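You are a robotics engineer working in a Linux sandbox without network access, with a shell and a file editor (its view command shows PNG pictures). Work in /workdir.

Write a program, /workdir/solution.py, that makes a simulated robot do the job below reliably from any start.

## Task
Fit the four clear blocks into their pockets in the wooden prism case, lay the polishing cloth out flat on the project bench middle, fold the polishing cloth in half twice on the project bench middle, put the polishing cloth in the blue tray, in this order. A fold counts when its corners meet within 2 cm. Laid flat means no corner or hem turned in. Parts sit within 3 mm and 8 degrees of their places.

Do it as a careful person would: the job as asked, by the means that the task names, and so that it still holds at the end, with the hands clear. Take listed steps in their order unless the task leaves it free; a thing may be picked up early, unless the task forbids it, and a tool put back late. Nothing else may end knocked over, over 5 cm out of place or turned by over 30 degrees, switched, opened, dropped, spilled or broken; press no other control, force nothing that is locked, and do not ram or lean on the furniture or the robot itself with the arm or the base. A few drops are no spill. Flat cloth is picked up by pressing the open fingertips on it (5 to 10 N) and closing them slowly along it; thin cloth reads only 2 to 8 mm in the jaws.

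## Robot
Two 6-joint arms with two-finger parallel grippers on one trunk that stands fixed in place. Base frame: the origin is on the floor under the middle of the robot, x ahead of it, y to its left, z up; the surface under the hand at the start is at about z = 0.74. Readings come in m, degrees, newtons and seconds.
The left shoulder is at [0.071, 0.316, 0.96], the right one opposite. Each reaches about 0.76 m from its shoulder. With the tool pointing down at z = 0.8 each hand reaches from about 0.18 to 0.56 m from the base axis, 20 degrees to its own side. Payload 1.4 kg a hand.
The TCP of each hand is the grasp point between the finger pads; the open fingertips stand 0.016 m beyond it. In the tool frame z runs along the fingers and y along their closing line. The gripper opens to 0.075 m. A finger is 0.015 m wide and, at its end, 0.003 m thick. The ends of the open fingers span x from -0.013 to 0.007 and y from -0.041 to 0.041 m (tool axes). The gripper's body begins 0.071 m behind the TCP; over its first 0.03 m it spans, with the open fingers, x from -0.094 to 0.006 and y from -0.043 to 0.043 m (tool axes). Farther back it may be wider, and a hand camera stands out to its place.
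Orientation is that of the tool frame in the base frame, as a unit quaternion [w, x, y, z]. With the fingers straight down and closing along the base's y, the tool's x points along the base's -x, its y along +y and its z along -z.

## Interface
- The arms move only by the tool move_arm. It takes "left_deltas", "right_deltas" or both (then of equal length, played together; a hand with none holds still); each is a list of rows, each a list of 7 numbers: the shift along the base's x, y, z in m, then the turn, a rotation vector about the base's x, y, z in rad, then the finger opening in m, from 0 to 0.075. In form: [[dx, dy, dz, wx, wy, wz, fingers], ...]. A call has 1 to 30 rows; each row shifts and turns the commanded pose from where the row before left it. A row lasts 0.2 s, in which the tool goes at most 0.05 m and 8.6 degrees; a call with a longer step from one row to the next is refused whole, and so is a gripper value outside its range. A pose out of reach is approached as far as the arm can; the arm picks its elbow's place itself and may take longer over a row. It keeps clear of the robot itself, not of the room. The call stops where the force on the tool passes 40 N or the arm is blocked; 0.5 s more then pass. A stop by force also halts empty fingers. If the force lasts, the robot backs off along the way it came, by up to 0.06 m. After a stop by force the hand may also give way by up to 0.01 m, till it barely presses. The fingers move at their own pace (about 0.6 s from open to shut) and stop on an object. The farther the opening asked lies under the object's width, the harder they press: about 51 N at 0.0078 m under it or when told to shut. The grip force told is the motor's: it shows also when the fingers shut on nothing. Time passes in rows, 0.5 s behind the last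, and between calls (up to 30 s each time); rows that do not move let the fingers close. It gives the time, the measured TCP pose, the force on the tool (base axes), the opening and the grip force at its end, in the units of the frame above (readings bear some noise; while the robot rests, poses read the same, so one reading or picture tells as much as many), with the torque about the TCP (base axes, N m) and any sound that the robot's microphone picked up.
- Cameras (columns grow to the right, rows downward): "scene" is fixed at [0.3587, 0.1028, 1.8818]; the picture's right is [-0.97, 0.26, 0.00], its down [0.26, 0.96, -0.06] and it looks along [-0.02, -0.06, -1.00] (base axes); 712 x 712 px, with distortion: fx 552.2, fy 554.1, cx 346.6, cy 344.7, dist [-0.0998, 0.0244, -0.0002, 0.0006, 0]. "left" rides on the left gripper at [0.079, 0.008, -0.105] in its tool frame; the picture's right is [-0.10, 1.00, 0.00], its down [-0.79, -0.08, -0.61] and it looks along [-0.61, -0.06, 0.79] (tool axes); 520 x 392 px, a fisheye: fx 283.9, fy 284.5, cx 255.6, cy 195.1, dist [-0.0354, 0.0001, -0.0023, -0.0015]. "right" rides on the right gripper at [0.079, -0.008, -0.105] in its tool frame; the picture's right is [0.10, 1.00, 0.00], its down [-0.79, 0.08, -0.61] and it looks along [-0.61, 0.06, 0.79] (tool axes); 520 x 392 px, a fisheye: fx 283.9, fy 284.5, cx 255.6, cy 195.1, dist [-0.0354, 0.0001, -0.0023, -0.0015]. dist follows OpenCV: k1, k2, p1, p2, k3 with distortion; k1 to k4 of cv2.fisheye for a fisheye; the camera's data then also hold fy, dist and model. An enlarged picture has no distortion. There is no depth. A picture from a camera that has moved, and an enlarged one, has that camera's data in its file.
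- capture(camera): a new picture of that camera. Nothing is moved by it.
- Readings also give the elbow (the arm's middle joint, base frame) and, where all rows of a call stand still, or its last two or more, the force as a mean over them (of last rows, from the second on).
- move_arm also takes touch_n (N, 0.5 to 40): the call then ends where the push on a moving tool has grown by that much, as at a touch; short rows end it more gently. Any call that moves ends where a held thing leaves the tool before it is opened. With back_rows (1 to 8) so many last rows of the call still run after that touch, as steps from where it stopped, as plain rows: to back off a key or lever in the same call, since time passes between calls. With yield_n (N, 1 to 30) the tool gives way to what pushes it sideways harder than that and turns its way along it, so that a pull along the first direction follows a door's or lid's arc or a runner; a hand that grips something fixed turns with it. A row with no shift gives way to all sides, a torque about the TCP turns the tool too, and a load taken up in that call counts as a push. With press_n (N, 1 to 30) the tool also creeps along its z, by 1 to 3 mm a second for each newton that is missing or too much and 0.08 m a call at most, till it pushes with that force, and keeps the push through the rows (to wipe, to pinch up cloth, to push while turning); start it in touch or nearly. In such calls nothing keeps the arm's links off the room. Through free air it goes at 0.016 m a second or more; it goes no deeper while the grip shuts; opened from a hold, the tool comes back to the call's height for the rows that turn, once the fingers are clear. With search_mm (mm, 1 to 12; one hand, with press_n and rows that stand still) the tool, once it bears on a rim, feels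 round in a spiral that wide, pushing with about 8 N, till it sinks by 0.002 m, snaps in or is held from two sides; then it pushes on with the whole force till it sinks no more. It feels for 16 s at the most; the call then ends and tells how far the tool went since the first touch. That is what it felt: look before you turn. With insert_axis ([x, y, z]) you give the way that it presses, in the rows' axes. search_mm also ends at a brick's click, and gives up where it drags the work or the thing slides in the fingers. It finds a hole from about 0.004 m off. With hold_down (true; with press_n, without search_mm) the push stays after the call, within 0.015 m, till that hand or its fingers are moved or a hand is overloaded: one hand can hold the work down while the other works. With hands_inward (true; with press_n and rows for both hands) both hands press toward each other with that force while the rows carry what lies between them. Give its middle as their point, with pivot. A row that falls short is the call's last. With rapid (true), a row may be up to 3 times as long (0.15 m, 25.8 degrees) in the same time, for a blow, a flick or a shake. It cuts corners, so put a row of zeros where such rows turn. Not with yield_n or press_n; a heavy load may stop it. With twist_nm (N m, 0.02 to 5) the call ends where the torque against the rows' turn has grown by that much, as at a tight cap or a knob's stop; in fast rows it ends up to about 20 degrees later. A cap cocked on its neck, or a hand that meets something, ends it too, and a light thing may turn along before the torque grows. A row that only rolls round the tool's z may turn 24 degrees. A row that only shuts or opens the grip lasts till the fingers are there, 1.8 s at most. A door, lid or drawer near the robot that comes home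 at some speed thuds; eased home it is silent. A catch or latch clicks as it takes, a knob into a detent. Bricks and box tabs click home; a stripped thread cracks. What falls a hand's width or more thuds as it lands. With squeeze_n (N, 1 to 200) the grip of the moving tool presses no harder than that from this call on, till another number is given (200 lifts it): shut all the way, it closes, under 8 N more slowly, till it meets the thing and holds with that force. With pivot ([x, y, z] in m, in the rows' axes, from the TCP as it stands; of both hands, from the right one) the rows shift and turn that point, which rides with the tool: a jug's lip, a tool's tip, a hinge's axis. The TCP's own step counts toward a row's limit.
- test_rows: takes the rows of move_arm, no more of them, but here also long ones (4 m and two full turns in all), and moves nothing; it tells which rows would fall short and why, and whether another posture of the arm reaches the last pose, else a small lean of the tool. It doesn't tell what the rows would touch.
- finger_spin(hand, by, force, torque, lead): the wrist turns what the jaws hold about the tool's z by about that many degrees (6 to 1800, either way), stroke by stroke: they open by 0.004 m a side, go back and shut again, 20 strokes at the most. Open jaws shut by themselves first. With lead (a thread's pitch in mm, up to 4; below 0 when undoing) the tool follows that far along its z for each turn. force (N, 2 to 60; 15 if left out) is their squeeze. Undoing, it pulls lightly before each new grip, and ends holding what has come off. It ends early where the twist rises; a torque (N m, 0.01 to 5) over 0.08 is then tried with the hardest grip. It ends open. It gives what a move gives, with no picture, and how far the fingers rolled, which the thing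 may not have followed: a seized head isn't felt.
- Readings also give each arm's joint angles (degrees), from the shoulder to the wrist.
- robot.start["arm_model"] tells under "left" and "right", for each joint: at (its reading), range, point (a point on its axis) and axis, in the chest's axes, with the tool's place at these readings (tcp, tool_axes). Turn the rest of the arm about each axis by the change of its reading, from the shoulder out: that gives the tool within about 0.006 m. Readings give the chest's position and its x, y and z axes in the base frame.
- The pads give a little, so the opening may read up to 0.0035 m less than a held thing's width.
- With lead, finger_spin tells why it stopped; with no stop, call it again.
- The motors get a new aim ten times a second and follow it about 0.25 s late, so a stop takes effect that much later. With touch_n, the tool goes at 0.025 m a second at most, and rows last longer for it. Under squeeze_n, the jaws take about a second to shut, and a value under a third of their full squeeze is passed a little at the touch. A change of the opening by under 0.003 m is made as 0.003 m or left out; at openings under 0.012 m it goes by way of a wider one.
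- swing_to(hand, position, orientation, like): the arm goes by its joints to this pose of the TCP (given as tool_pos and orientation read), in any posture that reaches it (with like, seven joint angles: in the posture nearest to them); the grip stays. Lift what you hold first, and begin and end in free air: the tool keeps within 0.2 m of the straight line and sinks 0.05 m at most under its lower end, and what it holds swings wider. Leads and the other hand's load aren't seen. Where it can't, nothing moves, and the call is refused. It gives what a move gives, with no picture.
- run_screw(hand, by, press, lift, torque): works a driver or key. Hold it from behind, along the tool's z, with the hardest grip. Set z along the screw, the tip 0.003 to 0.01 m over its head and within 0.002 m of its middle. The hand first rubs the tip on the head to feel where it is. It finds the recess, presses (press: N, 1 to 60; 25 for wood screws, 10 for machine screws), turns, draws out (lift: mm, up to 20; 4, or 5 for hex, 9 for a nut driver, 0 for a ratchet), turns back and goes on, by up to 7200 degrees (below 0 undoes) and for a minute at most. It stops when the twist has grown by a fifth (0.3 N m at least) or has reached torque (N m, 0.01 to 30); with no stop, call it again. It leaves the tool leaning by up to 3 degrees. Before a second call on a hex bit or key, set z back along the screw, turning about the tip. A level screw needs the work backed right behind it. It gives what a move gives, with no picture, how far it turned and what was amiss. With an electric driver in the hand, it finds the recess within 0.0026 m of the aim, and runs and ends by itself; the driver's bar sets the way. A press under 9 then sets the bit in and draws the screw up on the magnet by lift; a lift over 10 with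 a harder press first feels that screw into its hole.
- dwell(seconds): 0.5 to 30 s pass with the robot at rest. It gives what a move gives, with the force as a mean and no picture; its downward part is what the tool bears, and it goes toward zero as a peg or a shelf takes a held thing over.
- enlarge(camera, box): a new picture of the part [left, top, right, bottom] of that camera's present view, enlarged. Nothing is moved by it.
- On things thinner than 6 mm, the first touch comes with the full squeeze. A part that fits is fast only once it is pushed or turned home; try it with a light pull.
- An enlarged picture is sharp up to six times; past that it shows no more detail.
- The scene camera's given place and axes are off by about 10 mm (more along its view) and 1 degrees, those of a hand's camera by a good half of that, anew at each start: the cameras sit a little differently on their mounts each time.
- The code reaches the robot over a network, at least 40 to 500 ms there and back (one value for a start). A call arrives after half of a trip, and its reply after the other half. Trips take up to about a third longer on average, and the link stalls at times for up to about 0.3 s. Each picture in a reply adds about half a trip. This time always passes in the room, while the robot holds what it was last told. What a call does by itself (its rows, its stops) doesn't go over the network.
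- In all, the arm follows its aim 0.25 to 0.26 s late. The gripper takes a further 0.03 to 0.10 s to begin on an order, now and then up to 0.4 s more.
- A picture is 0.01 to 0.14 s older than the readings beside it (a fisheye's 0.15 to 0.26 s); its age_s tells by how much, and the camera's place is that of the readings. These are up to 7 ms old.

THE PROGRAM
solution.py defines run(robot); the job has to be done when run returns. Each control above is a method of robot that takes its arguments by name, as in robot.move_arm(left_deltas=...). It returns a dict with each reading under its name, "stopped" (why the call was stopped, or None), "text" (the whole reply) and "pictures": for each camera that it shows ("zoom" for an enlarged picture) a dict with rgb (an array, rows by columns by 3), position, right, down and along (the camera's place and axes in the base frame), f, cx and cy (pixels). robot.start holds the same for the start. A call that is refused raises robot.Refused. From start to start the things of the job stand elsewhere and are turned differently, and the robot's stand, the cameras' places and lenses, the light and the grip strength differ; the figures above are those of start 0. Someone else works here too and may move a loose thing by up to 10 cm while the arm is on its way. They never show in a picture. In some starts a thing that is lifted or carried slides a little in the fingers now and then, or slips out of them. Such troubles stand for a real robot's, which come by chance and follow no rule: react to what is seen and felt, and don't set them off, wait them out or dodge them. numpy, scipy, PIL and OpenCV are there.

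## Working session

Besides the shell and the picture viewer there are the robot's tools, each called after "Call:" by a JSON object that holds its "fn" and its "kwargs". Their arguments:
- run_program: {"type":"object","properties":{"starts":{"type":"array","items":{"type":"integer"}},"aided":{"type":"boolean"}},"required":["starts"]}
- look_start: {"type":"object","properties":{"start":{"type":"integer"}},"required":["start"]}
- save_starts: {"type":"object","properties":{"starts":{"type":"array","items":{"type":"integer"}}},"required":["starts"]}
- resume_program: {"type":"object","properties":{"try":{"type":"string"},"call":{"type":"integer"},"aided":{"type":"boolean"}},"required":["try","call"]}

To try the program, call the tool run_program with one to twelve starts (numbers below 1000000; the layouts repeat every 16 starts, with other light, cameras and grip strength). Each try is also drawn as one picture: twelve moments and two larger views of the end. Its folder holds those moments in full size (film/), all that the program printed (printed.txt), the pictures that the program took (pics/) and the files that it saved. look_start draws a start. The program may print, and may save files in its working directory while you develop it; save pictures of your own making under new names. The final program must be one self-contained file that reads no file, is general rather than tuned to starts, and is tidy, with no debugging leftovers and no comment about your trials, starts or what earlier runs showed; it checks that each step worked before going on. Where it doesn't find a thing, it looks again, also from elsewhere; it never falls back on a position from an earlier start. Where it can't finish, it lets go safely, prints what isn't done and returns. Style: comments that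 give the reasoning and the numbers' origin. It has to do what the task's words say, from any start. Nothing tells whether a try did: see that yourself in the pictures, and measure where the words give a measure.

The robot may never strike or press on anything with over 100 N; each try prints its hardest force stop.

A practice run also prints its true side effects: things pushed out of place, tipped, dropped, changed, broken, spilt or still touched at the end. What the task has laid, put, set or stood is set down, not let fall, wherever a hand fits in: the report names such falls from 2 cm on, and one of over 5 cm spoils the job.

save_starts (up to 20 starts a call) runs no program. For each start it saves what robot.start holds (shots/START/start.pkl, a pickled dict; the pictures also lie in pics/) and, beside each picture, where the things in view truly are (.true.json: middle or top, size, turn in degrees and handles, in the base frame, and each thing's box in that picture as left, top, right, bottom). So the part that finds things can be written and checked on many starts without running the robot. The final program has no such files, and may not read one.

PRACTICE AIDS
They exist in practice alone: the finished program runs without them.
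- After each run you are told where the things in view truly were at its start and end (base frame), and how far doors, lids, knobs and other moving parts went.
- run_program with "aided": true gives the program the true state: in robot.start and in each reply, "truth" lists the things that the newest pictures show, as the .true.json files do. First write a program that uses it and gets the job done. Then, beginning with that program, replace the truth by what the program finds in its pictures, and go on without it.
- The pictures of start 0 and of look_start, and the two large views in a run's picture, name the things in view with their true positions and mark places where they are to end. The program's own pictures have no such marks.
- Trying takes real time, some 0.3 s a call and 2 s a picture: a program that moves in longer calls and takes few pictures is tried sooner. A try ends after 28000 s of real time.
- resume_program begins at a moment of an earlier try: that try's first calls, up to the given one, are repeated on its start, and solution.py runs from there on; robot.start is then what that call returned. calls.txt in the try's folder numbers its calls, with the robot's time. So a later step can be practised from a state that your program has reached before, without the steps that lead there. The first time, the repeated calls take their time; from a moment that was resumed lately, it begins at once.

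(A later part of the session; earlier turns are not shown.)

```bash
cd /workdir; cat src/a_geom.py src/b_motion.py
```

```text
import math

import cv2
import numpy as np
from scipy import ndimage
from scipy.optimize import least_squares
from scipy.spatial.transform import Rotation

# ---------------------------------------------------------------------------
# Geometry. Poses are 4 x 4 matrices; lengths are in m and angles in rad.
# ---------------------------------------------------------------------------

DEG = math.pi / 180
EX, EY, EZ = np.eye(3)
BENCH_Z = 0.74        # the bench's top, from the robot's description
TIP = 0.016           # the fingertips stand this far beyond the TCP
OPEN = 0.075          # the widest opening of a gripper


def vec(*values):
    return np.array(values, float)


def unit(v):
    return v / (np.linalg.norm(v) + 1e-12)


def cross2(a, b):
    return a[..., 0] * b[..., 1] - a[..., 1] * b[..., 0]


def heading(v):
    return math.atan2(v[1], v[0])


def along(angle):
    """The level unit vector with this heading."""
    return vec(math.cos(angle), math.sin(angle), 0.0)


def wrap(angle, period=2 * math.pi):
    return (angle + period / 2) % period - period / 2


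def turn(rotvec):
    return cv2.Rodrigues(np.asarray(rotvec, float))[0]


def rotvec_of(R):
    return Rotation.from_matrix(R).as_rotvec()


def pose(R=None, p=(0, 0, 0)):
    T = np.eye(4)
    if R is not None:
        T[:3, :3] = R
    T[:3, 3] = p
    return T


def inverse(T):
    return pose(T[:3, :3].T, -T[:3, :3].T @ T[:3, 3])


def apply(T, points):
    return np.asarray(points) @ T[:3, :3].T + T[:3, 3]


def shifted(T, shift):
    return pose(T[:3, :3], T[:3, 3] + shift)


def raised(T, dz):
    return shifted(T, EZ * dz)


def nudged(T, x):
    """T turned by x[3:] about its own origin and shifted by x[:3] (outer axes)."""
    return pose(turn(x[3:6]) @ T[:3, :3], T[:3, 3] + x[:3])


def gap(A, B):
    """The six numbers for which nudged(A, gap) is B."""
    return np.r_[B[:3, 3] - A[:3, 3], rotvec_of(B[:3, :3] @ A[:3, :3].T)]


def level_pose(x, y, z, yaw):
    return pose(turn(EZ * yaw), (x, y, z))


def tool_axes(facing, lean=0.0):
    """Fingers down, the hand's camera looking toward the heading `facing`, the jaws
    closing across it. `lean` swings the fingertips forward, about the closing line."""
    return turn(EZ * facing) @ turn(EY * (math.pi - lean))


# ---------------------------------------------------------------------------
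# The arm. The numbers are robot.start["arm_model"] of the left arm, turned back
# to zero readings, in the base frame; the right arm is its mirror image.
# ---------------------------------------------------------------------------

JOINT_POINTS = np.array([[0.06, 0.3, 0.96], [0.08, 0.3, 0.96], [0.08, 0.3, 1.224],
                         [0.02, 0.3, 1.469], [0.02, 0.3, 1.543], [0.02, 0.3, 1.543]])
JOINT_AXES = np.array([-EZ, EY, EY, EY, -EX, EY])
TOOL_AT_ZERO = pose(np.array([[1.0, 0, 0], [0, 0, -1], [0, 1, 0]]), (0.064, 0.1337, 1.543))
JOINT_LOW = vec(-148, -88, 2, -88, 2, -118) * DEG
JOINT_HIGH = vec(173, 118, 175, 88, 178, 118) * DEG
MIRROR = np.diag([1.0, -1.0, 1.0, 1.0])


def link_frames(q):
    """How far each link of the left arm is carried from its place at zero readings."""
    frames, T = [], np.eye(4)
    for angle, point, axis in zip(q, JOINT_POINTS, JOINT_AXES):
        R = turn(axis * angle)
        T = T @ pose(R, point - R @ point)
        frames.append(T)
    return frames


def forward(side, q):
    T = link_frames(q)[-1] @ TOOL_AT_ZERO
    return T if side == "left" else MIRROR @ T @ MIRROR


def joints_for(side, T):
    """The elbow-up joint angles for a tool pose, limits aside; too far off, the arm is straight."""
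    if side == "right":
        T = MIRROR @ T @ MIRROR
    wrist = apply(T, apply(inverse(TOOL_AT_ZERO), JOINT_POINTS[5])) - JOINT_POINTS[0]
    azimuth = heading(wrist)
    R = turn(-EZ * azimuth) @ T[:3, :3]
    q5 = math.acos(np.clip(-R[1, 2], -1, 1))
    pitch = math.atan2(R[0, 2], R[2, 2]) % (2 * math.pi)
    upper, fore, crank, last = 0.264, math.hypot(0.06, 0.245), math.atan2(0.06, 0.245), 0.074
    r = math.hypot(wrist[0], wrist[1]) - 0.02 - last * math.sin(pitch)
    z = wrist[2] - last * math.cos(pitch)
    cosine = np.clip((r * r + z * z - upper ** 2 - fore ** 2) / (2 * upper * fore), -1, 1)
    bend = math.acos(cosine)
    q2 = math.atan2(r, z) - math.atan2(fore * math.sin(bend), upper + fore * cosine)
    rest = turn(EX * q5) @ turn(-EY * pitch) @ R @ TOOL_AT_ZERO[:3, :3].T
    return vec(-azimuth, q2, bend + crank, pitch - q2 - bend - crank, q5,
               math.atan2(rest[0, 2], rest[0, 0]))


def spare(side, T):
    """By how much the tightest joint stays inside its range at this pose (< 0: out of reach).
    The elbow counts from 25 degrees, as the arm is stretched straight at 14."""
    q = joints_for(side, T)
    return min((q - JOINT_LOW).min(), (JOINT_HIGH - q).min(), q[2] - 25 * DEG)


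# ---------------------------------------------------------------------------
# Pictures
# ---------------------------------------------------------------------------

class View:
    """A picture with its lens. `given` is the camera pose that came with it (x right,
    y down, z along); `T` is the best knowledge of where the camera truly was."""

    def __init__(self, picture):
        self.rgb = picture["rgb"]
        self.size = vec(self.rgb.shape[1], self.rgb.shape[0])
        self.f = vec(picture["f"], picture.get("fy", picture["f"]))
        self.centre = vec(picture["cx"], picture["cy"])
        self.model = picture.get("model")
        self.dist = np.array(picture.get("dist", np.zeros(5)), float)
        u, _, vt = np.linalg.svd(np.array([picture["right"], picture["down"], picture["along"]]).T)
        self.given = pose(u @ vt, picture["position"])
        self.T = self.given
        self.blind = None     # a mask of the pixels that the hand itself covers

    def pixels_of(self, local):
        """Pixels of points in the camera's own frame."""
        k, xy, z = self.dist, local[..., :2], local[..., 2:]
        if self.model == "fisheye":
            r = np.linalg.norm(xy, axis=-1, keepdims=True) + 1e-12
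            a = np.arctan2(r, z)
            a2 = np.minimum(a * a, 2.0)
            xy = xy / r * a * (1 + a2 * (k[0] + a2 * (k[1] + a2 * (k[2] + a2 * k[3]))))
        else:
            xy = xy / np.maximum(z, 1e-4)
            if self.model:
                x, y = xy[..., 0], xy[..., 1]
                r2 = np.minimum(x * x + y * y, 2.0)
                gain = 1 + r2 * (k[0] + r2 * (k[1] + r2 * k[4]))
                xy = np.stack([x * gain + 2 * k[2] * x * y + k[3] * (r2 + 2 * x * x),
                               y * gain + 2 * k[3] * x * y + k[2] * (r2 + 2 * y * y)], -1)
        return xy * self.f + self.centre

    def project(self, points):
        return self.pixels_of(apply(inverse(self.T), points))

    def rays(self, pixels):
        """Unit directions (base axes) in which these pixels look."""
        pixels = np.asarray(pixels, float)
        xy = ((pixels - self.centre) / self.f).reshape(-1, 1, 2)
        if self.model == "fisheye":
            xy = cv2.fisheye.undistortPoints(xy, np.eye(3), self.dist)
        elif self.model:
            xy = cv2.undistortPoints(xy, np.eye(3), self.dist)
        d = np.c_[xy.reshape(-1, 2), np.ones(len(xy))] @ self.T[:3, :3].T
        return (d / np.linalg.norm(d, axis=1, keepdims=True)).reshape(pixels.shape[:-1] + (3,))

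    def on_level(self, pixels, z):
        """Where these pixels' rays meet the level plane at height z."""
        d = self.rays(pixels)
        return self.T[:3, 3] + d * ((z - self.T[2, 3]) / np.minimum(d[..., 2:], -1e-3))

    def shows(self, pixels, margin=2):
        return np.all((pixels >= margin) & (pixels <= self.size - 1 - margin), axis=-1)

    def hidden(self, pixels):
        if self.blind is None:
            return np.zeros(pixels.shape[:-1], bool)
        cells = np.clip(np.round(pixels), 0, self.size - 1).astype(int)
        return self.blind[cells[..., 1], cells[..., 0]] > 0


def sample(image, pixels):
    """Bilinear values of an image at an array of pixel places."""
    flat = np.ascontiguousarray(pixels, np.float32).reshape(-1, pixels.shape[-2], 2)
    values = cv2.remap(image, flat, None, cv2.INTER_LINEAR, borderMode=cv2.BORDER_REPLICATE)
    return values.reshape(pixels.shape[:-1] + image.shape[2:])


# ---------------------------------------------------------------------------
# Moving the arms
# ---------------------------------------------------------------------------

class Trouble(Exception):
    """A step that cannot be finished."""


# Where the camera sits on the left tool, from the robot's description.
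CAMERA_AXES = np.array([[-0.0975, 0.9952, 0.0], [-0.7869, -0.0771, -0.6122], [-0.6093, -0.0597, 0.7907]])
CAMERA_MOUNT = pose(Rotation.from_matrix(CAMERA_AXES.T).as_matrix(), (0.0793, 0.0077, -0.1046))
# Measured on this kind of arm, joint by joint: friction leaves the motor this far short of its
# command, and the gears' play leaves the link this far short of the motor.
STICKING = vec(0.22, 0.8, 0.48, 0.35, 0.34, 0.35) * DEG
GEAR_PLAY = vec(0.145, 0.055, 0.0, 0.0, 0.07, 0.03) * DEG
LAG = STICKING + GEAR_PLAY


class Hand:
    """One arm. `at` is where its tool truly is, `aim` where it was last sent. Each joint's command
    runs ahead of the aim by `lead`, in the way that the joint moves, to make up for its lag."""

    def __init__(self, side, reply):
        self.side = side
        self.sign = 1 if side == "left" else -1
        self.shoulder = JOINT_POINTS[0] * vec(1, self.sign, 1)
        self.mount = CAMERA_MOUNT if side == "left" else MIRROR @ CAMERA_MOUNT @ np.diag([-1.0, 1, 1, 1])
        self.drawn_mount = self.mount
        self.offsets = np.zeros(6)
        self.gear_side = np.zeros(6)
        self.lead = np.zeros(6)
        self.motors = None
        self.grip = OPEN
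        self.read(reply)
        self.command = self.aim = self.reading

    def read(self, reply):
        w, x, y, z = reply[self.side + "_orientation"]
        self.reading = pose(Rotation.from_quat([x, y, z, w]).as_matrix(), reply[self.side + "_tool_pos"])
        self.opening = reply[self.side + "_opening"]
        self.force = np.array(reply.get(self.side + "_mean force", reply[self.side + "_force"]), float)
        motors = joints_for(self.side, self.reading)
        if self.motors is not None:
            self.gear_side = np.clip(self.gear_side + (motors - self.motors) / (0.13 * DEG), -1, 1)
        self.motors = motors

    @property
    def links(self):
        """The joint angles, but for the offsets that calibration finds."""
        return self.motors - GEAR_PLAY * self.gear_side

    @property
    def at(self):
        return forward(self.side, self.links + self.offsets)

    def reaches(self, *poses, margin=2 * DEG):
        return all(spare(self.side, T) >= margin for T in poses)

    def next_command(self, T):
        """Takes T as the new aim. A joint's lead changes sides within about 0.15 degrees of travel."""
        q = joints_for(self.side, T)
        travel = q - joints_for(self.side, self.aim)
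        limit = np.maximum(LAG, np.abs(self.lead) - np.abs(travel) / 4)
        self.lead = np.clip(self.lead + travel * LAG / (0.075 * DEG), -limit, limit)
        self.aim = T
        return forward(self.side, np.clip(q - self.offsets + self.lead, JOINT_LOW, JOINT_HIGH))

    def trim_lead(self):
        """Sets the leads so that the joints that are still off their aim move onto it."""
        error = joints_for(self.side, self.aim) - self.links - self.offsets
        way = np.sign(error)
        wanted = way * np.maximum(0.85 * LAG, way * (self.lead + 0.85 * error))
        self.lead = np.where(np.abs(error) > vec(0.025, 0.03, 0.04, 0.07, 0.07, 0.12) * DEG, wanted, self.lead)


def between(A, B, share):
    return nudged(A, gap(A, B) * share)


def rows_needed(A, B, speed):
    """Rows last 0.2 s and may hold 0.05 m and 8.6 degrees; some of that is left for the lead."""
    step = gap(A, B)
    return max(1, math.ceil(max(np.linalg.norm(step[:3]) / min(0.2 * speed, 0.04),
                                np.linalg.norm(step[3:]) / (7 * DEG)) - 1e-6))


def line(A, B, speed=0.2, rows=None):
    rows = rows or rows_needed(A, B, speed)
    return [between(A, B, (i + 1) / rows) for i in range(rows)]


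def sweep(side, A, B, speed=0.2):
    """A way from A to B that turns the wrist as the joints allow. The TCP goes straight where
    that is in reach, else along the joints' own arc, but never lower than the straight line."""
    qa, qb = joints_for(side, A), joints_for(side, B)
    rows = max(rows_needed(A, B, speed), math.ceil(abs(qb[5] - qa[5]) / (15 * DEG)))
    while True:
        shares = np.arange(1, rows + 1) / rows
        arc = [forward(side, qa + (qb - qa) * s) for s in shares]
        way = [pose(T[:3, :3], A[:3, 3] + (B[:3, 3] - A[:3, 3]) * s) for T, s in zip(arc, shares)]
        if min(spare(side, T) for T in way) < min(DEG, spare(side, A), spare(side, B)) - 1e-6:
            way = [raised(T, max(0, S[2, 3] - T[2, 3])) for T, S in zip(arc, way)]
        if all(rows_needed(P, Q, speed) == 1 for P, Q in zip([A] + way, way)) or rows > 150:
            return way
        rows += 1


def eased(start, way):
    """The way with its last row drawn out over three, so that the arm does not swing past."""
    before = way[-2] if len(way) > 1 else start
    return way[:-1] + [between(before, way[-1], share) for share in (0.62, 0.9, 1.0)]


class Rig:
    """The robot, moved and seen in true base coordinates as far as they are known."""

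    def __init__(self, robot):
        self.robot = robot
        self.left, self.right = Hand("left", robot.start), Hand("right", robot.start)
        self.hands = (self.left, self.right)
        self.scene = View(robot.start["pictures"]["scene"])

    def note(self, reply):
        for hand in self.hands:
            hand.read(reply)
        return reply

    def play(self, ways, grips=None, **options):
        """Moves hands through lists of true poses, one a row. `grips` gives a hand one opening,
        or one for each row. Returns why the move was stopped, or None."""
        count = max(len(way) for way in ways.values())
        grips = {hand: np.clip(np.broadcast_to((grips or {}).get(hand, hand.grip), count), 0, OPEN) for hand in ways}
        done = 0
        while done < count:
            deltas = {hand.side + "_deltas": [] for hand in ways}
            for i in range(done, done + math.ceil((count - done) / math.ceil((count - done) / 30))):
                for hand, way in ways.items():
                    step = gap(hand.command, hand.next_command(way[min(i, len(way) - 1)]))
                    step /= max(1, np.linalg.norm(step[:3]) / 0.0495, np.linalg.norm(step[3:]) / (8.5 * DEG))
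                    hand.command, hand.grip = nudged(hand.command, step), float(grips[hand][i])
                    deltas[hand.side + "_deltas"].append([float(v) for v in step] + [hand.grip])
                done = i + 1
            reply = self.note(self.robot.move_arm(**deltas, **options))
            if reply["stopped"]:
                for hand in ways:
                    hand.command, hand.aim, hand.lead = hand.reading, hand.at, np.zeros(6)
                return reply["stopped"]
        return None

    def move(self, hand, *poses, speed=0.2, grip=None, **options):
        """Straight moves through the poses."""
        way = []
        for T in poses:
            way += line(way[-1] if way else hand.aim, T, speed)
        return self.play({hand: eased(hand.aim, way)}, None if grip is None else {hand: grip}, **options)

    def settle(self, *hands, within=0.001, tries=3):
        """Works off what friction has left of the last move."""
        for _ in range(tries):
            errors = {hand: gap(hand.at, hand.aim) for hand in hands}
            off = [hand for hand, e in errors.items()
                   if np.linalg.norm(e[:3]) > within or np.linalg.norm(e[3:]) > within * 12]
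            if not off:
                return
            for hand in off:
                hand.trim_lead()
            self.play({hand: [hand.aim] * 2 for hand in off})

    def set_grip(self, hand, opening, rows=1, **options):
        return self.play({hand: [hand.aim] * rows}, {hand: np.linspace(hand.grip, opening, rows + 1)[1:]}, **options)
```

```bash
cd /workdir; cat src/c_fit.py src/dev.py src/load.py src/mont.py src/t1.py
```

```text
# ---------------------------------------------------------------------------
# Rigid things: their shapes, and fitting these to the edges in pictures.
# Sizes were measured in enlarged pictures of the things.
# ---------------------------------------------------------------------------

def arc(radius, first, last, pieces):
    angles = np.linspace(first, last, pieces + 1) * DEG
    return radius * np.c_[np.cos(angles), np.sin(angles)]


def rectangle(length, width):
    return np.array([[1, 1], [-1, 1], [-1, -1], [1, -1]]) * vec(length, width) / 2


def sides_of(polygon):
    """Unit directions and outward normals of an anticlockwise polygon's sides."""
    ways = np.roll(polygon, -1, 0) - polygon
    ways = ways / np.linalg.norm(ways, axis=1, keepdims=True)
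    return ways, np.c_[ways[:, 1], -ways[:, 0]]


def outside_by(polygon, points):
    """How far points lie beyond the sides of a convex polygon (below 0: inside)."""
    normals = sides_of(polygon)[1]
    return (np.asarray(points)[..., :2] @ normals.T - (polygon * normals).sum(1)).max(-1)


def widened(polygon, by):
    normals = sides_of(polygon)[1]
    before = np.roll(normals, 1, 0)
    return polygon + by * (normals + before) / (1 + (normals * before).sum(1, keepdims=True))


def at_height(points, z):
    return np.c_[points, np.broadcast_to(z, len(points))]


def round_the_rim(polygon, spacing):
    """Points along a polygon's sides, with each one's side direction and outward normal (3D)."""
    lengths = np.linalg.norm(np.roll(polygon, -1, 0) - polygon, axis=1)
    counts = np.maximum(1, (lengths / spacing).astype(int))
    side = np.repeat(np.arange(len(polygon)), counts)
    share = np.concatenate([(np.arange(n) + 0.5) / n for n in counts])
    ways, normals = sides_of(polygon)
    return (polygon[side] + ways[side] * (share * lengths[side])[:, None],
            at_height(ways[side], 0), at_height(normals[side], 0))


class Prism:
    """An upright convex prism. Like every shape here, it tells by `edges` where a camera at `eye`
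    sees its colour end: points, the edge's direction there, and the way to the warmer side."""

    def __init__(self, outline, bottom, top, spacing):
        self.outline, self.bottom, self.top, self.spacing = outline, bottom, top, spacing
        self.corners = np.r_[at_height(outline, bottom), at_height(outline, top)]
        self.rim = round_the_rim(outline, spacing)

    def edges(self, eye):
        points, ways, normals = self.rim
        facing = ((eye[:2] - points) * normals[:, :2]).sum(1) > 0
        parts = []
        for z, up, face_seen in ((self.top, EZ, eye[2] > self.top), (self.bottom, -EZ, eye[2] < self.bottom)):
            keep = facing != face_seen
            parts.append((at_height(points[keep], z), ways[keep], normals[keep] + up))
        side_normals = sides_of(self.outline)[1]
        side_seen = ((eye[:2] - self.outline) * side_normals).sum(1) > 0
        heights = np.arange(self.bottom + self.spacing / 2, self.top, self.spacing)[:, None]
        for i in np.nonzero(side_seen != np.roll(side_seen, 1))[0]:
            ones = np.ones_like(heights)
            parts.append((np.c_[ones * self.outline[i], heights], ones * EZ,
                          ones * np.r_[side_normals[i] + side_normals[i - 1], 0]))
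        return [np.concatenate(column) for column in zip(*parts)]

    def distance(self, points):
        """About how far points of the prism's own frame lie outside it."""
        z = points[..., 2]
        return np.maximum(outside_by(self.outline, points), np.maximum(z - self.top, self.bottom - z))


BLOCK_HEIGHT = 0.026
OUTLINES = {                  # about each block's centre of mass
    "triangle": arc(0.052 / math.sqrt(3), 90, 330, 2),
    "half-round": arc(0.028, 0, 180, 12) - vec(0, 0.012),
    "oblong": rectangle(0.056, 0.028),
    "round": arc(0.019, 0, 337.5, 15),
}
BLOCKS = {name: Prism(outline, -BLOCK_HEIGHT / 2, BLOCK_HEIGHT / 2, 0.002) for name, outline in OUTLINES.items()}
SYMMETRY = {"triangle": 3, "half-round": 1, "oblong": 2, "round": 16}


class CaseShape:
    """The prism case: a wooden frame round dark foam, with four pale-floored pockets."""
    FLOOR, FOAM, FRAME = 0.008, 0.019, 0.021
    POCKETS = {"triangle": vec(-0.042, 0.030), "half-round": vec(0.042, 0.036),
               "oblong": vec(-0.042, -0.036), "round": vec(0.042, -0.034)}

    def __init__(self):
        self.box = Prism(rectangle(0.176, 0.146), 0, self.FRAME, 0.01)
        self.foam = rectangle(0.164, 0.134)
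        self.holes = {name: widened(OUTLINES[name], 0.001) + middle for name, middle in self.POCKETS.items()}
        self.rims = {name: round_the_rim(hole, 0.003) for name, hole in self.holes.items()}
        self.frame_rim = round_the_rim(self.foam, 0.003)
        self.filled = set()

    def edges(self, eye):
        points, ways, normals = self.frame_rim
        parts = [(at_height(points, self.FRAME), ways, normals)]
        for name in self.holes.keys() - self.filled:
            # The floor shows between the near rim and the foot of the far wall.
            points, ways, normals = self.rims[name]
            wall_seen = ((eye[:2] - points) * normals[:, :2]).sum(1) < 0
            z, other = np.where(wall_seen, self.FLOOR, self.FOAM), np.where(wall_seen, self.FOAM, self.FLOOR)
            sight = points + (eye[:2] - points) * ((other - z) / (eye[2] - z))[:, None]
            keep = outside_by(self.holes[name], sight - 0.002 * normals[:, :2]) < -0.001
            parts.append((at_height(points, z)[keep], ways[keep], -normals[keep]))
        return [np.concatenate(column) for column in zip(*parts)]

    def patches(self):
        """Polygons and their brightness, seen from above against a bench of brightness 1."""
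        return [(self.box.outline, 0.6), (self.foam, 0.0)] + [(hole, 0.7) for hole in self.holes.values()]


TRAY_SIDE, TRAY_HEIGHT = 0.26, 0.025
TRAY = Prism(np.concatenate([arc(0.012, 90 * i, 90 * i + 90, 3) + corner
                             for i, corner in enumerate(rectangle(TRAY_SIDE - 0.024, TRAY_SIDE - 0.024))]),
             0, TRAY_HEIGHT, 0.004)


def warmth(rgb):
    """Red against blue: high on wood and bench, low on foam, tray and the clear blocks."""
    return (rgb[..., 0] - rgb[..., 2]) / (rgb.sum(-1) + 30)


def edge_hits(view, shape, T, reach):
    """Looks across each of the shape's edges, `reach` pixels either way, for the step in warmth.
    Gives the model points, the search directions, the pixels hit, and how many were looked for."""
    points, ways, outward = shape.edges(apply(inverse(T), view.T[:3, 3]))
    pixels = view.project(apply(T, points))
    tangents = view.project(apply(T, points + 1e-3 * ways)) - pixels
    normals = np.c_[-tangents[:, 1], tangents[:, 0]] / (np.linalg.norm(tangents, axis=1, keepdims=True) + 1e-9)
    normals *= np.sign((normals * (view.project(apply(T, points + 1e-3 * outward)) - pixels)).sum(1))[:, None]
    shown = view.shows(pixels, 5) & ~view.hidden(pixels)
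    points, pixels, normals = points[shown], pixels[shown], normals[shown]
    if not len(points):
        return points, normals, pixels, 0
    steps = np.arange(-reach - 3, reach + 3.01, 0.5)
    lines = pixels[:, None] + normals[:, None] * steps[:, None]
    beside = np.c_[-normals[:, 1], normals[:, 0]][:, None]
    colours = sum(sample(view.rgb, lines + k * beside).astype(float) for k in (-1.5, 0, 1.5)) / 3
    rise = 2 * ndimage.gaussian_filter1d(warmth(colours), 2, axis=1, order=1)
    peak = 6 + (rise * np.exp(-0.5 * (steps / reach) ** 2))[:, 6:-6].argmax(1)
    # Blur mixes light, not pixel values, so the exact place is taken in linear light.
    change = np.linalg.norm(ndimage.gaussian_filter1d(colours ** 2.2, 2, axis=1, order=1), axis=2)
    exact = (change * (np.abs(np.arange(len(steps)) - peak[:, None]) <= 4)).argmax(1).clip(1, len(steps) - 2)
    row = np.arange(len(points))
    a, b, c = (change[row, exact + k] for k in (-1, 0, 1))
    good = (rise[row, peak] > 0.005) & (b >= a) & (b >= c)
    hits = pixels + normals * (steps[exact] + 0.25 * (a - c) / np.minimum(a - 2 * b + c, -1e-6))[:, None]
    return points[good], normals[good], hits[good], len(points)


LEVEL = vec(1, 1, 1e-5, 1e-5, 1e-5, 1)      # spreads for a thing that can only slide on the bench
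FREE = np.ones(6)


def fit_shape(shape, T, views, reaches, spreads=FREE, axes=np.eye(3)):
    """Moves the shape from T onto the edges in the views, searching ever less far (`reaches`, in m).
    `spreads` tell how far it may stray from T, along and about `axes`.
    Returns the pose and the share of its edges that were found within 0.5 mm or a pixel."""
    start = T
    stiffness = np.kron(np.eye(2), axes.T) / spreads[:, None]
    scales = [view.f[0] / np.linalg.norm(view.T[:3, 3] - T[:3, 3]) for view in views]
    for reach in reaches:
        found = [edge_hits(view, shape, T, max(2, round(reach * scale))) for view, scale in zip(views, scales)]
        for _ in range(4):
            rows, misses, close = [stiffness], [stiffness @ gap(start, T)], 0
            for view, scale, (points, normals, hits, _) in zip(views, scales, found):
                world = apply(T, points)
                pixels = view.project(world)
                miss = ((pixels - hits) * normals).sum(1)
                slope = np.stack([((view.project(world + 1e-5 * e) - pixels) * normals).sum(1) for e in np.eye(3)], 1) / 1e-5
                # Cauchy weights; neighbouring points err together, so each counts as good to 2 px.
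                weight = 0.5 / np.sqrt(1 + (miss / max(0.5, reach * scale / 5)) ** 2)
                rows.append(np.c_[slope, np.cross(world - T[:3, 3], slope)] * weight[:, None])
                misses.append(miss * weight)
                close += (np.abs(miss) < max(1.0, 0.0005 * scale)).sum()
            T = nudged(T, np.linalg.lstsq(np.concatenate(rows), -np.concatenate(misses), rcond=None)[0])
    return T, close / max(30, sum(count for *_, count in found))


class Plan:
    """A view laid out as a map of the level plane at height z: x runs to the right, y down."""

    def __init__(self, view, low, high, step, z=BENCH_Z):
        self.low, self.step, self.z = vec(*low[:2]), step, z
        self.xy = np.stack(np.meshgrid(np.arange(low[0], high[0], step), np.arange(low[1], high[1], step)), -1)
        pixels = view.project(np.dstack([self.xy, np.full(self.xy.shape[:2], z)]))
        self.rgb = sample(view.rgb, pixels).astype(np.float32)
        self.seen = view.shows(pixels) & ~view.hidden(pixels)

    def place(self, cells):
        return self.low + np.asarray(cells, float) * self.step

    def covered(self, polygon):
        mask = np.zeros(self.seen.shape, np.uint8)
        cv2.fillPoly(mask, [np.round((polygon[:, :2] - self.low) / self.step * 16).astype(np.int32)], 1, shift=4)
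        return mask > 0

    def match(self, image, patches, yaws, scales=(1.0,)):
        """Where a pattern of patches fits the image best: (score, middle, yaw, scale) for each yaw
        and scale, the best first."""
        half = int((np.linalg.norm(patches[0][0], axis=1).max() * max(scales) + 0.005) / self.step)
        image = cv2.copyMakeBorder(np.where(self.seen, image, np.median(image[self.seen])).astype(np.float32),
                                   half, half, half, half, cv2.BORDER_REPLICATE)
        results = []
        for yaw in yaws:
            for scale in scales:
                pattern = np.ones((2 * half + 1, 2 * half + 1), np.float32)
                for polygon, value in patches:
                    cells = polygon @ turn(EZ * yaw)[:2, :2].T * scale / self.step + half
                    cv2.fillPoly(pattern, [np.round(cells * 16).astype(np.int32)], value, shift=4)
                _, score, _, cell = cv2.minMaxLoc(cv2.matchTemplate(image, pattern, cv2.TM_CCOEFF_NORMED))
                results.append((score, self.place(cell), yaw, scale))
        return sorted(results, key=lambda result: -result[0])


def yaw_of(T):
    return heading(T[:3, 0])


def search_for(view, shape, low, high, yaws, scales=(1.0,)):
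    """Rough poses of the case or the tray within a part of the bench, the likeliest first."""
    plan = Plan(view, low, high, 0.003, BENCH_Z + 0.02)
    if plan.seen.mean() < 0.05:
        return []
    if shape is TRAY:
        image, patches = np.clip(warmth(plan.rgb), -0.2, 0.02), [(TRAY.outline, 0.0)]
    else:
        image, patches = np.log(plan.rgb[..., 0] + 20), shape.patches()
    eye, poses = view.T[:3, 3], []
    for _, middle, yaw, scale in plan.match(image, patches, yaws, scales):
        x, y, z = eye + (vec(*middle, plan.z) - eye) / scale
        poses.append(level_pose(x, y, z - 0.02, yaw))
    return poses


def find_bench_corner(view):
    """(x of the bench's front edge, y of its left end, at the wall). The bench is square to the
    robot, and redder than the green wall and the grey floor."""
    plan = Plan(view, (0.0, 0.2), (0.7, 1.05), 0.003)
    x, y = plan.xy[0, :, 0], plan.xy[:, 0, 1]
    logs = np.log(plan.rgb + 8)
    logs[~plan.seen] = np.nan

    def fall(cue, axis):
        profile = np.nan_to_num(np.ma.median(np.ma.masked_invalid(cue), axis).filled(np.nan), nan=np.nanmin(cue))
        return ndimage.gaussian_filter1d(profile, 2, order=1)

    left = y[np.argmin(fall((logs[..., 0] - logs[..., 1])[:, (x > 0.3) & (x < 0.55)], 1) * (y > 0.55))]
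    strip = (y > left - 0.35) & (y < left - 0.01)
    front = x[np.argmax(fall((2 * logs[..., 0] - logs[..., 2])[strip], 0) * (x < 0.4))]
    return front, left

# ---- development only
import pickle as _pk, time as _tm
class Rec:
    """wraps the robot; logs all replies"""
    def __init__(s, robot):
        s.r=robot; s.start=robot.start; s.Refused=robot.Refused; s.n=0; s.f=open('log.pkl','wb'); s.truth={}
        s.keep('start',{},robot.start); s.t0=_tm.time()
    def keep(s,name,kw,r):
        for t in r.get('truth',[]): s.truth[t['name']]=t
        d={k:v for k,v in r.items() if k!='pictures'}
        d['pictures']={c:{a:b for a,b in p.items() if a!='rgb'} for c,p in r.get('pictures',{}).items()}
        _pk.dump((s.n,name,kw,d),s.f); s.f.flush()
    def note(s,name,**kw):
        _pk.dump((s.n,'note:'+name,kw,{}),s.f); s.f.flush()
    def __getattr__(s,name):
        f=getattr(s.r,name)
        def g(**kw):
            r=f(**kw); s.n+=1; s.keep(name,kw,r); return r
        return g
np.set_printoptions(precision=4,suppress=True,linewidth=170)
_LOG=[None]
def log(*a):
    if _LOG[0] is None: _LOG[0]=open('log.txt','w')
    print(*a,file=_LOG[0]); _LOG[0].flush()
S6=vec(1e3,1e3,1e3,57.3,57.3,57.3)
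def szoom(rig,c,half):
    u=rig.scene.project(vec(*c)); k=half*rig.scene.f[0]/np.linalg.norm(rig.scene.T[:3,3]-vec(*c))
    return rig.robot.enlarge(camera='scene',box=[int(v) for v in np.clip(np.r_[u-k,u+k],0,711)])
import pickle, glob, os, numpy as np
from PIL import Image
def load(run):
    """-> list of (n,name,kw,reply) with pictures holding 'file' (rgb on demand via pic())"""
    L=[]
    with open(os.path.join(run,'log.pkl'),'rb') as f:
        while True:
            try: L.append(pickle.load(f))
            except Exception: break
    files={}
    for f in sorted(glob.glob(run+'/pics/*.png'),key=lambda f:int(os.path.basename(f).split('_')[0])):
        files.setdefault(os.path.basename(f).split('_')[1][:-4],[]).append(f)
    need={}
    for n,name,kw,r in L:
        for c in r.get('pictures',{}): need[c]=need.get(c,0)+1
    for c in files:
        extra=len(files[c])-need.get(c,0)
        if extra>0: files[c]=files[c][extra:]
    for n,name,kw,r in L:
        for c,p in r.get('pictures',{}).items():
            p['file']=files[c].pop(0) if files.get(c) else None
    return L
def pic(p):
    p=dict(p); p['rgb']=np.array(Image.open(p['file']).convert('RGB')); return p
def shots(L):
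    """(n, camera asked for, picture, last readings, truth)"""
    out=[]; last=None; truth={}
    for n,name,kw,r in L:
        if 'left_tool_pos' in r: last=r
        truth=dict(truth); truth.update({t['name']:t for t in r.get('truth',[])})
        if name in('capture','enlarge'):
            out.append((n,kw['camera'],list(r['pictures'].values())[0],last,truth))
    return out
#!/usr/bin/env python3
"""mont.py out cols size files..."""
import sys
from PIL import Image, ImageDraw
out,cols,size=sys.argv[1],int(sys.argv[2]),int(sys.argv[3]); fs=sys.argv[4:]
ims=[]
for f in fs:
    im=Image.open(f).convert('RGB'); k=size/max(im.size)
    im=im.resize((int(im.size[0]*k),int(im.size[1]*k)),Image.LANCZOS)
    ImageDraw.Draw(im).text((3,3),'/'.join(f.split('/')[-3:]).replace('/pics','').replace('.png',''),fill=(255,0,0))
    ims.append(im)
h=max(i.size[1] for i in ims)
W=Image.new('RGB',(cols*size,h*((len(ims)+cols-1)//cols)))
for i,im in enumerate(ims): W.paste(im,((i%cols)*size,(i//cols)*h))
W.save(out)
import sys,json,time; sys.path.insert(0,'src'); from load import *
for f in 'a_geom b_motion c_fit dev'.split(): exec(open(f'src/{f}.py').read())
CASE=CaseShape()
for s in range(16):
    st=pickle.load(open(f'shots/{s}/start.pkl','rb')); v=View(st['pictures']['scene']); T={}
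    for c in ['scene','left','right']:
        for th in json.load(open(f'shots/{s}/pics/000_{c}.true.json'))['things']: T[th['name']]=th
    t0=time.time(); out=[]
    for shape,name,yaws in ((CASE,'wooden prism case',np.arange(0,360,7.5)*DEG),(TRAY,'blue tray',np.arange(-45,45,5)*DEG)):
        P=search_for(v,shape,(0.1,-0.55),(0.85,0.9),yaws)[0]
        P2,q=fit_shape(shape,P,[v],(0.012,0.006,0.004),vec(1,1,0.02,0.02,0.02,1))
        t=T[name]; out+=[((P2[:2,3]-t['centre'][:2])*1e3).round(),round(wrap(yaw_of(P2)-t['yaw']*DEG,2*math.pi if shape is CASE else math.pi/2)/DEG,1),round(q,2)]
    z=T['polishing cloth']['own_corners'][0]; f,l=find_bench_corner(v)
    print(s,*out,'front',round(f-(z[0]+0.055-0.24),3),'left',round(l-(z[1]-0.072+0.6),3),round(time.time()-t0,1))
```

```bash
cd /workdir; cat src/e3.py src/e2.py; cat src/m2.py | head -120; cat shots/0/pics/000_scene.true.json | head -c 5000
```

```text
def run(robot):
    robot=Rec(robot); rig=Rig(robot); L,R=rig.hands; rng=np.random.default_rng(2)
    def st(tag,h=L):
        log(robot.n,tag,'err',(gap(h.aim,h.at)*S6).round(1),'dq',((h.links-joints_for(h.side,h.aim))/DEG).round(2),'lead',(h.lead/LAG).round(1))
    case=np.array(robot.truth['wooden prism case']['centre']); tray=np.array(robot.truth['blue tray']['centre'])
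    rig.play({R:sweep('right',R.aim,pose(tool_axes(-0.9),(0.17,-0.5,0.95))),L:sweep('left',L.aim,pose(tool_axes(-0.5),(0.25,0.2,0.95)))})
    szoom(rig,case,0.12); szoom(rig,tray,0.19)
    def poses(h,c,d0,d1,N):
        az=heading(c-h.shoulder); Ts=[]
        while len(Ts)<N:
            Rm=turn(rng.normal(0,0.1,3))@tool_axes(az+rng.uniform(-1.8,1.8),rng.uniform(-0.4,0.4))
            d=Rm@unit(vec(-0.61+rng.uniform(0.25,0.35),rng.uniform(-.1,.1),0.79+0.15))
            p=c-d*rng.uniform(d0,d1)-Rm@h.mount[:3,3]; T=pose(Rm,p)
            if h.reaches(T,margin=4*DEG) and p[2]>0.80 and apply(T,vec(-0.07,0,-0.25))[1]<c[1]+0.12 and apply(T,h.mount[:3,3])[0]>0.17: Ts.append(T)
        Ts.sort(key=lambda T:joints_for(h.side,T)[5]+rng.normal(0,0.3)); return Ts
    for T in poses(R,tray,0.3,0.4,12):
        rig.play({R:eased(R.aim,sweep('right',R.aim,T))}); st('R',R); robot.capture(camera='right')
    for T in poses(L,case,0.17,0.24,8):
        rig.play({L:eased(L.aim,sweep('left',L.aim,T))}); st('L')
        for i in range(3): rig.settle(L,within=0.0003,tries=1); st(' settle')
        v=View(robot.capture(camera='left')['pictures']['left']); u=v.project(case)
        robot.enlarge(camera='left',box=[int(x) for x in np.clip(np.r_[u-100,u+100],0,[519,391,519,391])])
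    for i in range(8):
        rig.move(L,shifted(L.aim,rng.normal(0,0.001,3))); st('small')
        for i in range(2): rig.settle(L,within=0.0003,tries=1); st(' settle')
def run(robot):
    robot=Rec(robot); rig=Rig(robot); L,R=rig.hands
    def st(tag,h=L):
        log(robot.n,tag,'at',h.reading[:3,3],'err',gap(h.command,h.reading)*S6,'F',h.force,'open',h.opening)
    def look(tag):
        szoom(rig,(c0[0]+0.03,c0[1]+0.02,0.76),0.3); t=robot.truth['polishing cloth']; log(robot.n,tag,t['own_corners'],t['lies_open'],t['top_z'])
    t=robot.truth['polishing cloth']; c0=np.array(t['centre']); C=np.array(t['own_corners'])
    rig.play({R:sweep('right',R.aim,pose(tool_axes(1.2,0.9),(c0[0]-0.05,c0[1]-0.3,0.9))),L:sweep('left',L.aim,pose(tool_axes(0),(c0[0]-0.1,c0[1]+0.2,0.9)))})
    look('start')
    # touch test on the bare bench
    A=pose(tool_axes(0),(c0[0]+0.1,c0[1]+0.17,0.79))
    rig.move(L,raised(A,0.1),A,grip=0.03); st('above')
    log(rig.move(L,raised(A,-0.06),speed=0.02,touch_n=3)); st('touch')
    rig.move(L,raised(L.aim,0.03)); st('up')
    log(rig.move(L,raised(L.aim,-0.025))); st('down')
    log(rig.play({L:[L.aim]*10},press_n=7)); st('press')
    log(rig.play({L:[L.aim]*10},{L:np.linspace(0.03,0,10)},press_n=7)); st('press shut')
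    rig.move(L,raised(L.aim,0.03)); st('up')
    rig.move(L,raised(L.aim,0.1),grip=0.04); st('up')
    # top corner: pinch from above
    p=C[3]+vec(0.012,-0.005,0)
    A=pose(tool_axes(-0.3),(p[0],p[1],0.85))
    rig.move(L,A,grip=0.03); robot.capture(camera='left')
    rig.move(L,raised(A,-0.85+0.775),speed=0.08); robot.capture(camera='left'); st('at corner')
    rig.set_grip(L,0,6); st('shut'); robot.capture(camera='left')
    for z in (0.87,0.97):
        rig.move(L,pose(tool_axes(-0.3),(p[0],p[1],z)),speed=0.12); look('lift'); robot.capture(camera='right')
    rig.move(L,pose(tool_axes(-0.3,0.8),(p[0]+0.05,p[1],1.07)),speed=0.12); look('lift'); robot.capture(camera='right')
    rig.move(L,pose(tool_axes(-0.3,1.0),(p[0]+0.05,p[1],1.2)),speed=0.12); look('lift'); robot.capture(camera='right');robot.capture(camera='left'); st('hang')
    log(_tm.time()-robot.t0)
    rig.move(L,pose(tool_axes(-0.3,1.0),(p[0]+0.25,p[1],1.1)),pose(tool_axes(-0.3,0.3),(p[0]-0.05,p[1]+0.05,0.85)),pose(tool_axes(-0.3,0),(p[0]-0.08,p[1]+0.1,0.78)),speed=0.12); look('laid'); robot.capture(camera='right')
    rig.set_grip(L,0.04); rig.move(L,shifted(L.aim,vec(-0.02,0.05,0.1)),shifted(L.aim,vec(-0.02,0.25,0.15))); look('free')
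    log(_tm.time()-robot.t0)
import sys; sys.path.insert(0,'src')
exec(open('src/a_geom.py').read()); from load import *
np.set_printoptions(precision=4,suppress=True,linewidth=170)
names=['zfoam','zfloor','tx','ty','ts','hx','hy','hr','ox','oy','ol','ow','rx','ry','rr','ix','iy','hc']
G0=np.array([19,7,-42,29.5,54.8,42,22.5,28.8,-42,-36.5,57.6,29.6,42,-34.4,19.7,82,67,0.8])*1e-3
ZT=0.021
def polys(G):
    g=dict(zip(names,G))
    a=np.radians([90,210,330]); tri=np.c_[np.cos(a),np.sin(a)]*g['ts']/math.sqrt(3)+[g['tx'],g['ty']]
    a=np.linspace(0,math.pi,25); half=np.c_[np.cos(a),np.sin(a)*(1+g['hc']/g['hr'])]*g['hr']+[g['hx'],g['hy']]
    sq=np.array([[1,1],[-1,1],[-1,-1],[1,-1.]])
    ob=sq*[g['ol']/2,g['ow']/2]+[g['ox'],g['oy']]
    a=np.linspace(0,2*math.pi,33)[:-1]; rnd=np.c_[np.cos(a),np.sin(a)]*g['rr']+[g['rx'],g['ry']]
    return [tri,half,ob,rnd,sq*[g['ix'],g['iy']],sq*[.088,.073]]
IDX=[]
for k,P in enumerate(polys(G0)):
    for i in range(len(P)):
        l=np.linalg.norm(P[(i+1)%len(P)]-P[i]); n=max(1,int(l/0.003))
        for j in range(n):
            u=(j+.5)/n
            if n==1 or 0.002<u*l<l-0.002: IDX.append((k,i,u))
NI=len(IDX); IDX=IDX+[i for i in IDX if i[0]<4]; FAR=np.arange(len(IDX))>=NI; IDX=np.array(IDX); K=IDX[:,0].astype(int); I=IDX[:,1].astype(int); U=IDX[:,2:]
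def pts(G):
    Ps=polys(G); A=np.zeros((len(K),2));B=A.copy()
    for k,P in enumerate(Ps):
        m=K==k; A[m]=P[I[m]];B[m]=P[(I[m]+1)%len(P)]
    t=(B-A)/np.linalg.norm(B-A,axis=1,keepdims=True)
    return A+(B-A)*U,t
def inside(P,X,m=0.001):
    e=np.roll(P,-1,0)-P; e/=np.linalg.norm(e,axis=1,keepdims=True)
    return (cross2(e[None],X[:,None]-P[None])>m).all(1)
def model(G,cam):
    X,t=pts(G); m=np.c_[-t[:,1],t[:,0]]; m[K>=4]*=-1
    facing=((cam[:2]-X)*m).sum(1)>0
    lev=np.where(K<4,np.where(facing,1,0),2); lev[FAR]=0
    ok=~((K==5)&facing)
    z=vec(G[0],G[1],ZT)[lev]; Ps=polys(G)
    for k in range(4):
        s=K==k; zo=np.where(lev[s]==0,G[1],G[0])
        Y=X[s]+(cam[:2]-X[s])*((zo-z[s])/(cam[2]-z[s]))[:,None]
        ok[s]&=inside(Ps[k],Y+m[s]*0.0015,0.001)
    ok[FAR]=(((cam[:2]-X)*m).sum(1)>0.3*cam[2])[FAR]
    return X,t,m,lev,ok
def measure(v,C,G,reach):
    X,t,m,lev,ok=model(G,apply(inverse(C),v.T[:3,3]))
    P=apply(C,np.c_[X,vec(G[0],G[1],ZT)[lev]]); u=v.project(P)
    tt=v.project(P+np.c_[t,0*lev]@C[:3,:3].T*1e-3)-u; mm=v.project(P+np.c_[m,0*lev]@C[:3,:3].T*1e-3)-u
    n=np.c_[-tt[:,1],tt[:,0]]; n/=np.linalg.norm(n,axis=1,keepdims=True); n*=np.sign((n*mm).sum(1))[:,None]
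    s=np.arange(-reach-3,reach+3.01,0.5)
    prof=sample(v.F,u[:,None]+n[:,None]*s[None,:,None]); lin=sample(v.L,u[:,None]+n[:,None]*s[None,:,None])
    D=ndimage.gaussian_filter1d(lin,2,axis=1,order=1)*2
    M=np.linalg.norm(D,axis=2)
    ch=(prof[...,0]-prof[...,2])/(prof.sum(2)+30); Cg=ndimage.gaussian_filter1d(ch,2,axis=1,order=1)*2
    Cg[K==5]*=-1; Cg[FAR]=-ndimage.gaussian_filter1d(np.log(prof[...,2]+10),2,axis=1,order=1)[FAR]*2
    sc=Cg*np.exp(-0.5*(s/reach)**2); sc[:,:6]=0; sc[:,-6:]=0
    j=sc.argmax(1); r=np.arange(len(j)); st=Cg[r,j]
    W=M*(np.abs(np.arange(len(s))[None]-j[:,None])<=5); j2=W.argmax(1).clip(1,len(s)-2)
    a,b,c=M[r,j2-1],M[r,j2],M[r,j2+1]; ok&=(b>=a)&(b>=c)&(st>0.015)&v.shows(u,5)&(b>0.5)
    off=s[j2]+0.5*0.5*(a-c)/np.minimum(a-2*b+c,-1e-6)
    idx=np.nonzero(ok)[0]
    return idx,lev[idx],n[idx],(u+n*off[:,None])[idx]
def resid(v,T,C,G,ob,bias=0,X=None):
    idx,lev,n,u=ob
    if X is None: X=pts(G)[0]
    P=apply(inverse(T)@C,np.c_[X[idx],vec(G[0],G[1],ZT)[lev]])
    return ((v.pixels_of(P)-u)*n).sum(1)+bias
def coarse(v,C,G):
    res=0.002; g=np.stack(list(np.meshgrid(np.arange(-.16,.16,res),np.arange(-.15,.15,res))),-1)
    u=v.project(apply(C,np.dstack([g,np.full(g.shape[:2],0.02)]))); im=sample(v.F[...,0].copy(),u); im=np.log(im+20)
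    im[~v.shows(u)]=np.log(80)
    best=None
    for sc in (0.9,0.95,1,1.05,1.1):
      for yaw in np.radians([-6,-3,0,3,6]):
        t=np.ones((90,104),np.float32)
        for k,val in [(5,.6),(4,0),(0,.7),(1,.7),(2,.7),(3,.7)]:
            cv2.fillPoly(t,[np.round((polys(G)[k]@turn(EZ*yaw)[:2,:2].T*sc/res+[52,45])*16).astype(np.int32)],val,shift=4)
        R=cv2.matchTemplate(im.astype(np.float32),t,cv2.TM_CCOEFF_NORMED); _,mx,_,loc=cv2.minMaxLoc(R)
        if best is None or mx>best[0]: best=(mx,sc,yaw,g[loc[1]+45,loc[0]+52])
    mx,sc,yaw,c=best
    cam=apply(inverse(C),v.T[:3,3]); p=vec(*c,0.02); p=cam+(p-cam)/sc; C2=C@pose(turn(EZ*yaw),p-EZ*0.02)
    return C@inverse(C2)@v.T,mx
def fit(v,C,G,reaches):
    X=pts(G)[0]
    for reach in reaches:
        ob=measure(v,C,G,reach); T0=v.T
        r=least_squares(lambda x:resid(v,nudged(T0,x),C,G,ob,x[6],X),np.zeros(7),loss='cauchy',f_scale=max(0.3,reach/6),x_scale=[1e-3]*3+[5e-3]*3+[1])
        v.T=nudged(T0,r.x); v.bias=r.x[6]
    v.ob=ob; return np.median(np.abs(r.fun)),len(r.fun)
if __name__=='__main__':
    V=[]
    for run in ['runs/003_start1','runs/003_start3','runs/003_start14']:
        for n,c,p,r,tr in shots(load(run)):
            if c!='left': continue
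            t=tr['wooden prism case']; C=level_pose(*t['centre'][:2],0.74,t['yaw']*DEG)
            v=View(pic(p)); v.F=v.rgb.astype(np.float32); v.L=255*(v.F/255)**2.2; v.C=C; v.r=r; v.run=run; v.n=n
            v.T,mx=coarse(v,C,G0); e=fit(v,C,G0,[10,6,3,2]); v.e=e
            if 0: print(run,n,round(mx,2),e,gap(v.given,v.T)*vec(1e3,1e3,1e3,57.3,57.3,57.3),v.bias)
            V.append(v)
    G=G0.copy(); good=[v for v in V if v.e[0]<0.5 and v.e[1]>120]; print(len(good),len(V))
    for it in range(5):
        H=0;b=0
        for v in good:
            f=lambda x:resid(v,nudged(v.T,x[:6]),v.C,G+x[7:],v.ob,v.bias+x[6])
            r0=f(np.zeros(7+len(G))); J=np.array([(f(np.eye(7+len(G))[i]*1e-6)-r0)/1e-6 for i in range(7+len(G))]).T
            w=1/np.sqrt(1+(r0/0.3)**2); J*=w[:,None]; r0=r0*w
            Q,_=np.linalg.qr(J[:,:7]); Jg=J[:,7:]-Q@(Q.T@J[:,7:]); rg=r0-Q@(Q.T@r0)
            H=H+Jg.T@Jg; b=b+Jg.T@rg
        reg=np.full(len(G),1e3);  G=G-np.linalg.solve(H+np.diag(reg),b)
        es=[fit(v,v.C,G,[2]) for v in good]
        print(np.mean(es,0),np.mean([v.bias for v in good]))
    print(dict(zip(names,(G*1e3).round(2).tolist())))
    for v in V: v.e=fit(v,v.C,G,[4,2])
    pickle.dump([(v.run,v.n,v.r,v.given,v.T,v.C,v.e) for v in V],open('v/cal.pkl','wb')); np.save('v/G.npy',G)
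{"time_s": 0.0, "things": [{"name": "wooden prism case", "centre": [0.608, 0.378, 0.75], "size": [0.176, 0.146, 0.021], "yaw": 172.0, "tilt": 0, "foot_top_z": [0.74, 0.761], "box": [214, 497, 310, 584]}, {"name": "triangular prism", "centre": [0.346, 0.395, 0.765], "size": [0.052, 0.045, 0.026], "yaw": -70.0, "tilt": 0, "foot_top_z": [0.752, 0.778], "box": [379, 498, 405, 523]}, {"name": "half-round block", "centre": [0.266, 0.523, 0.754], "size": [0.056, 0.028, 0.026], "yaw": -86.0, "tilt": 90, "foot_top_z": [0.74, 0.768], "box": [431, 547, 452, 577]}, {"name": "oblong block", "centre": [0.436, 0.367, 0.765], "size": [0.056, 0.028, 0.026], "yaw": -126.0, "tilt": 0, "foot_top_z": [0.752, 0.778], "box": [330, 498, 353, 531]}, {"name": "round block", "centre": [0.458, 0.475, 0.759], "size": [0.038, 0.038, 0.026], "yaw": -96.0, "tilt": 24, "foot_top_z": [0.739, 0.78], "box": [335, 557, 356, 580]}, {"name": "polishing cloth", "centre": [0.446, 0.063, 0.764], "corners": [[0.478, -0.09, 0.741], [0.492, 0.179, 0.745], [0.423, 0.174, 0.756], [0.435, -0.082, 0.741]], "top_z": 0.815, "own_corners": [[0.435, 0.18, 0.741], [0.477, 0.101, 0.741], [0.435, -0.082, 0.741], [0.411, 0.116, 0.776]], "lies_open": 0.17, "box": [263, 299, 323, 432]}, {"name": "cloth tray", "top": [0.451, -0.242, 0.744], "size": [0.254, 0.254], "yaw": -96.0}, {"name": "prism board", "centre": [0.369, 0.438, 0.746], "size": [0.18, 0.145, 0.012], "yaw": -90.0, "tilt": 0, "foot_top_z": [0.74, 0.752], "box": [337, 484, 429, 589]}, {"name": "blue tray", "centre": [0.451, -0.242, 0.752], "size": [0.26, 0.26, 0.025], "yaw": -96.0, "tilt": 0, "foot_top_z": [0.74, 0.765], "box": [187, 161, 324, 301]}]}
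```

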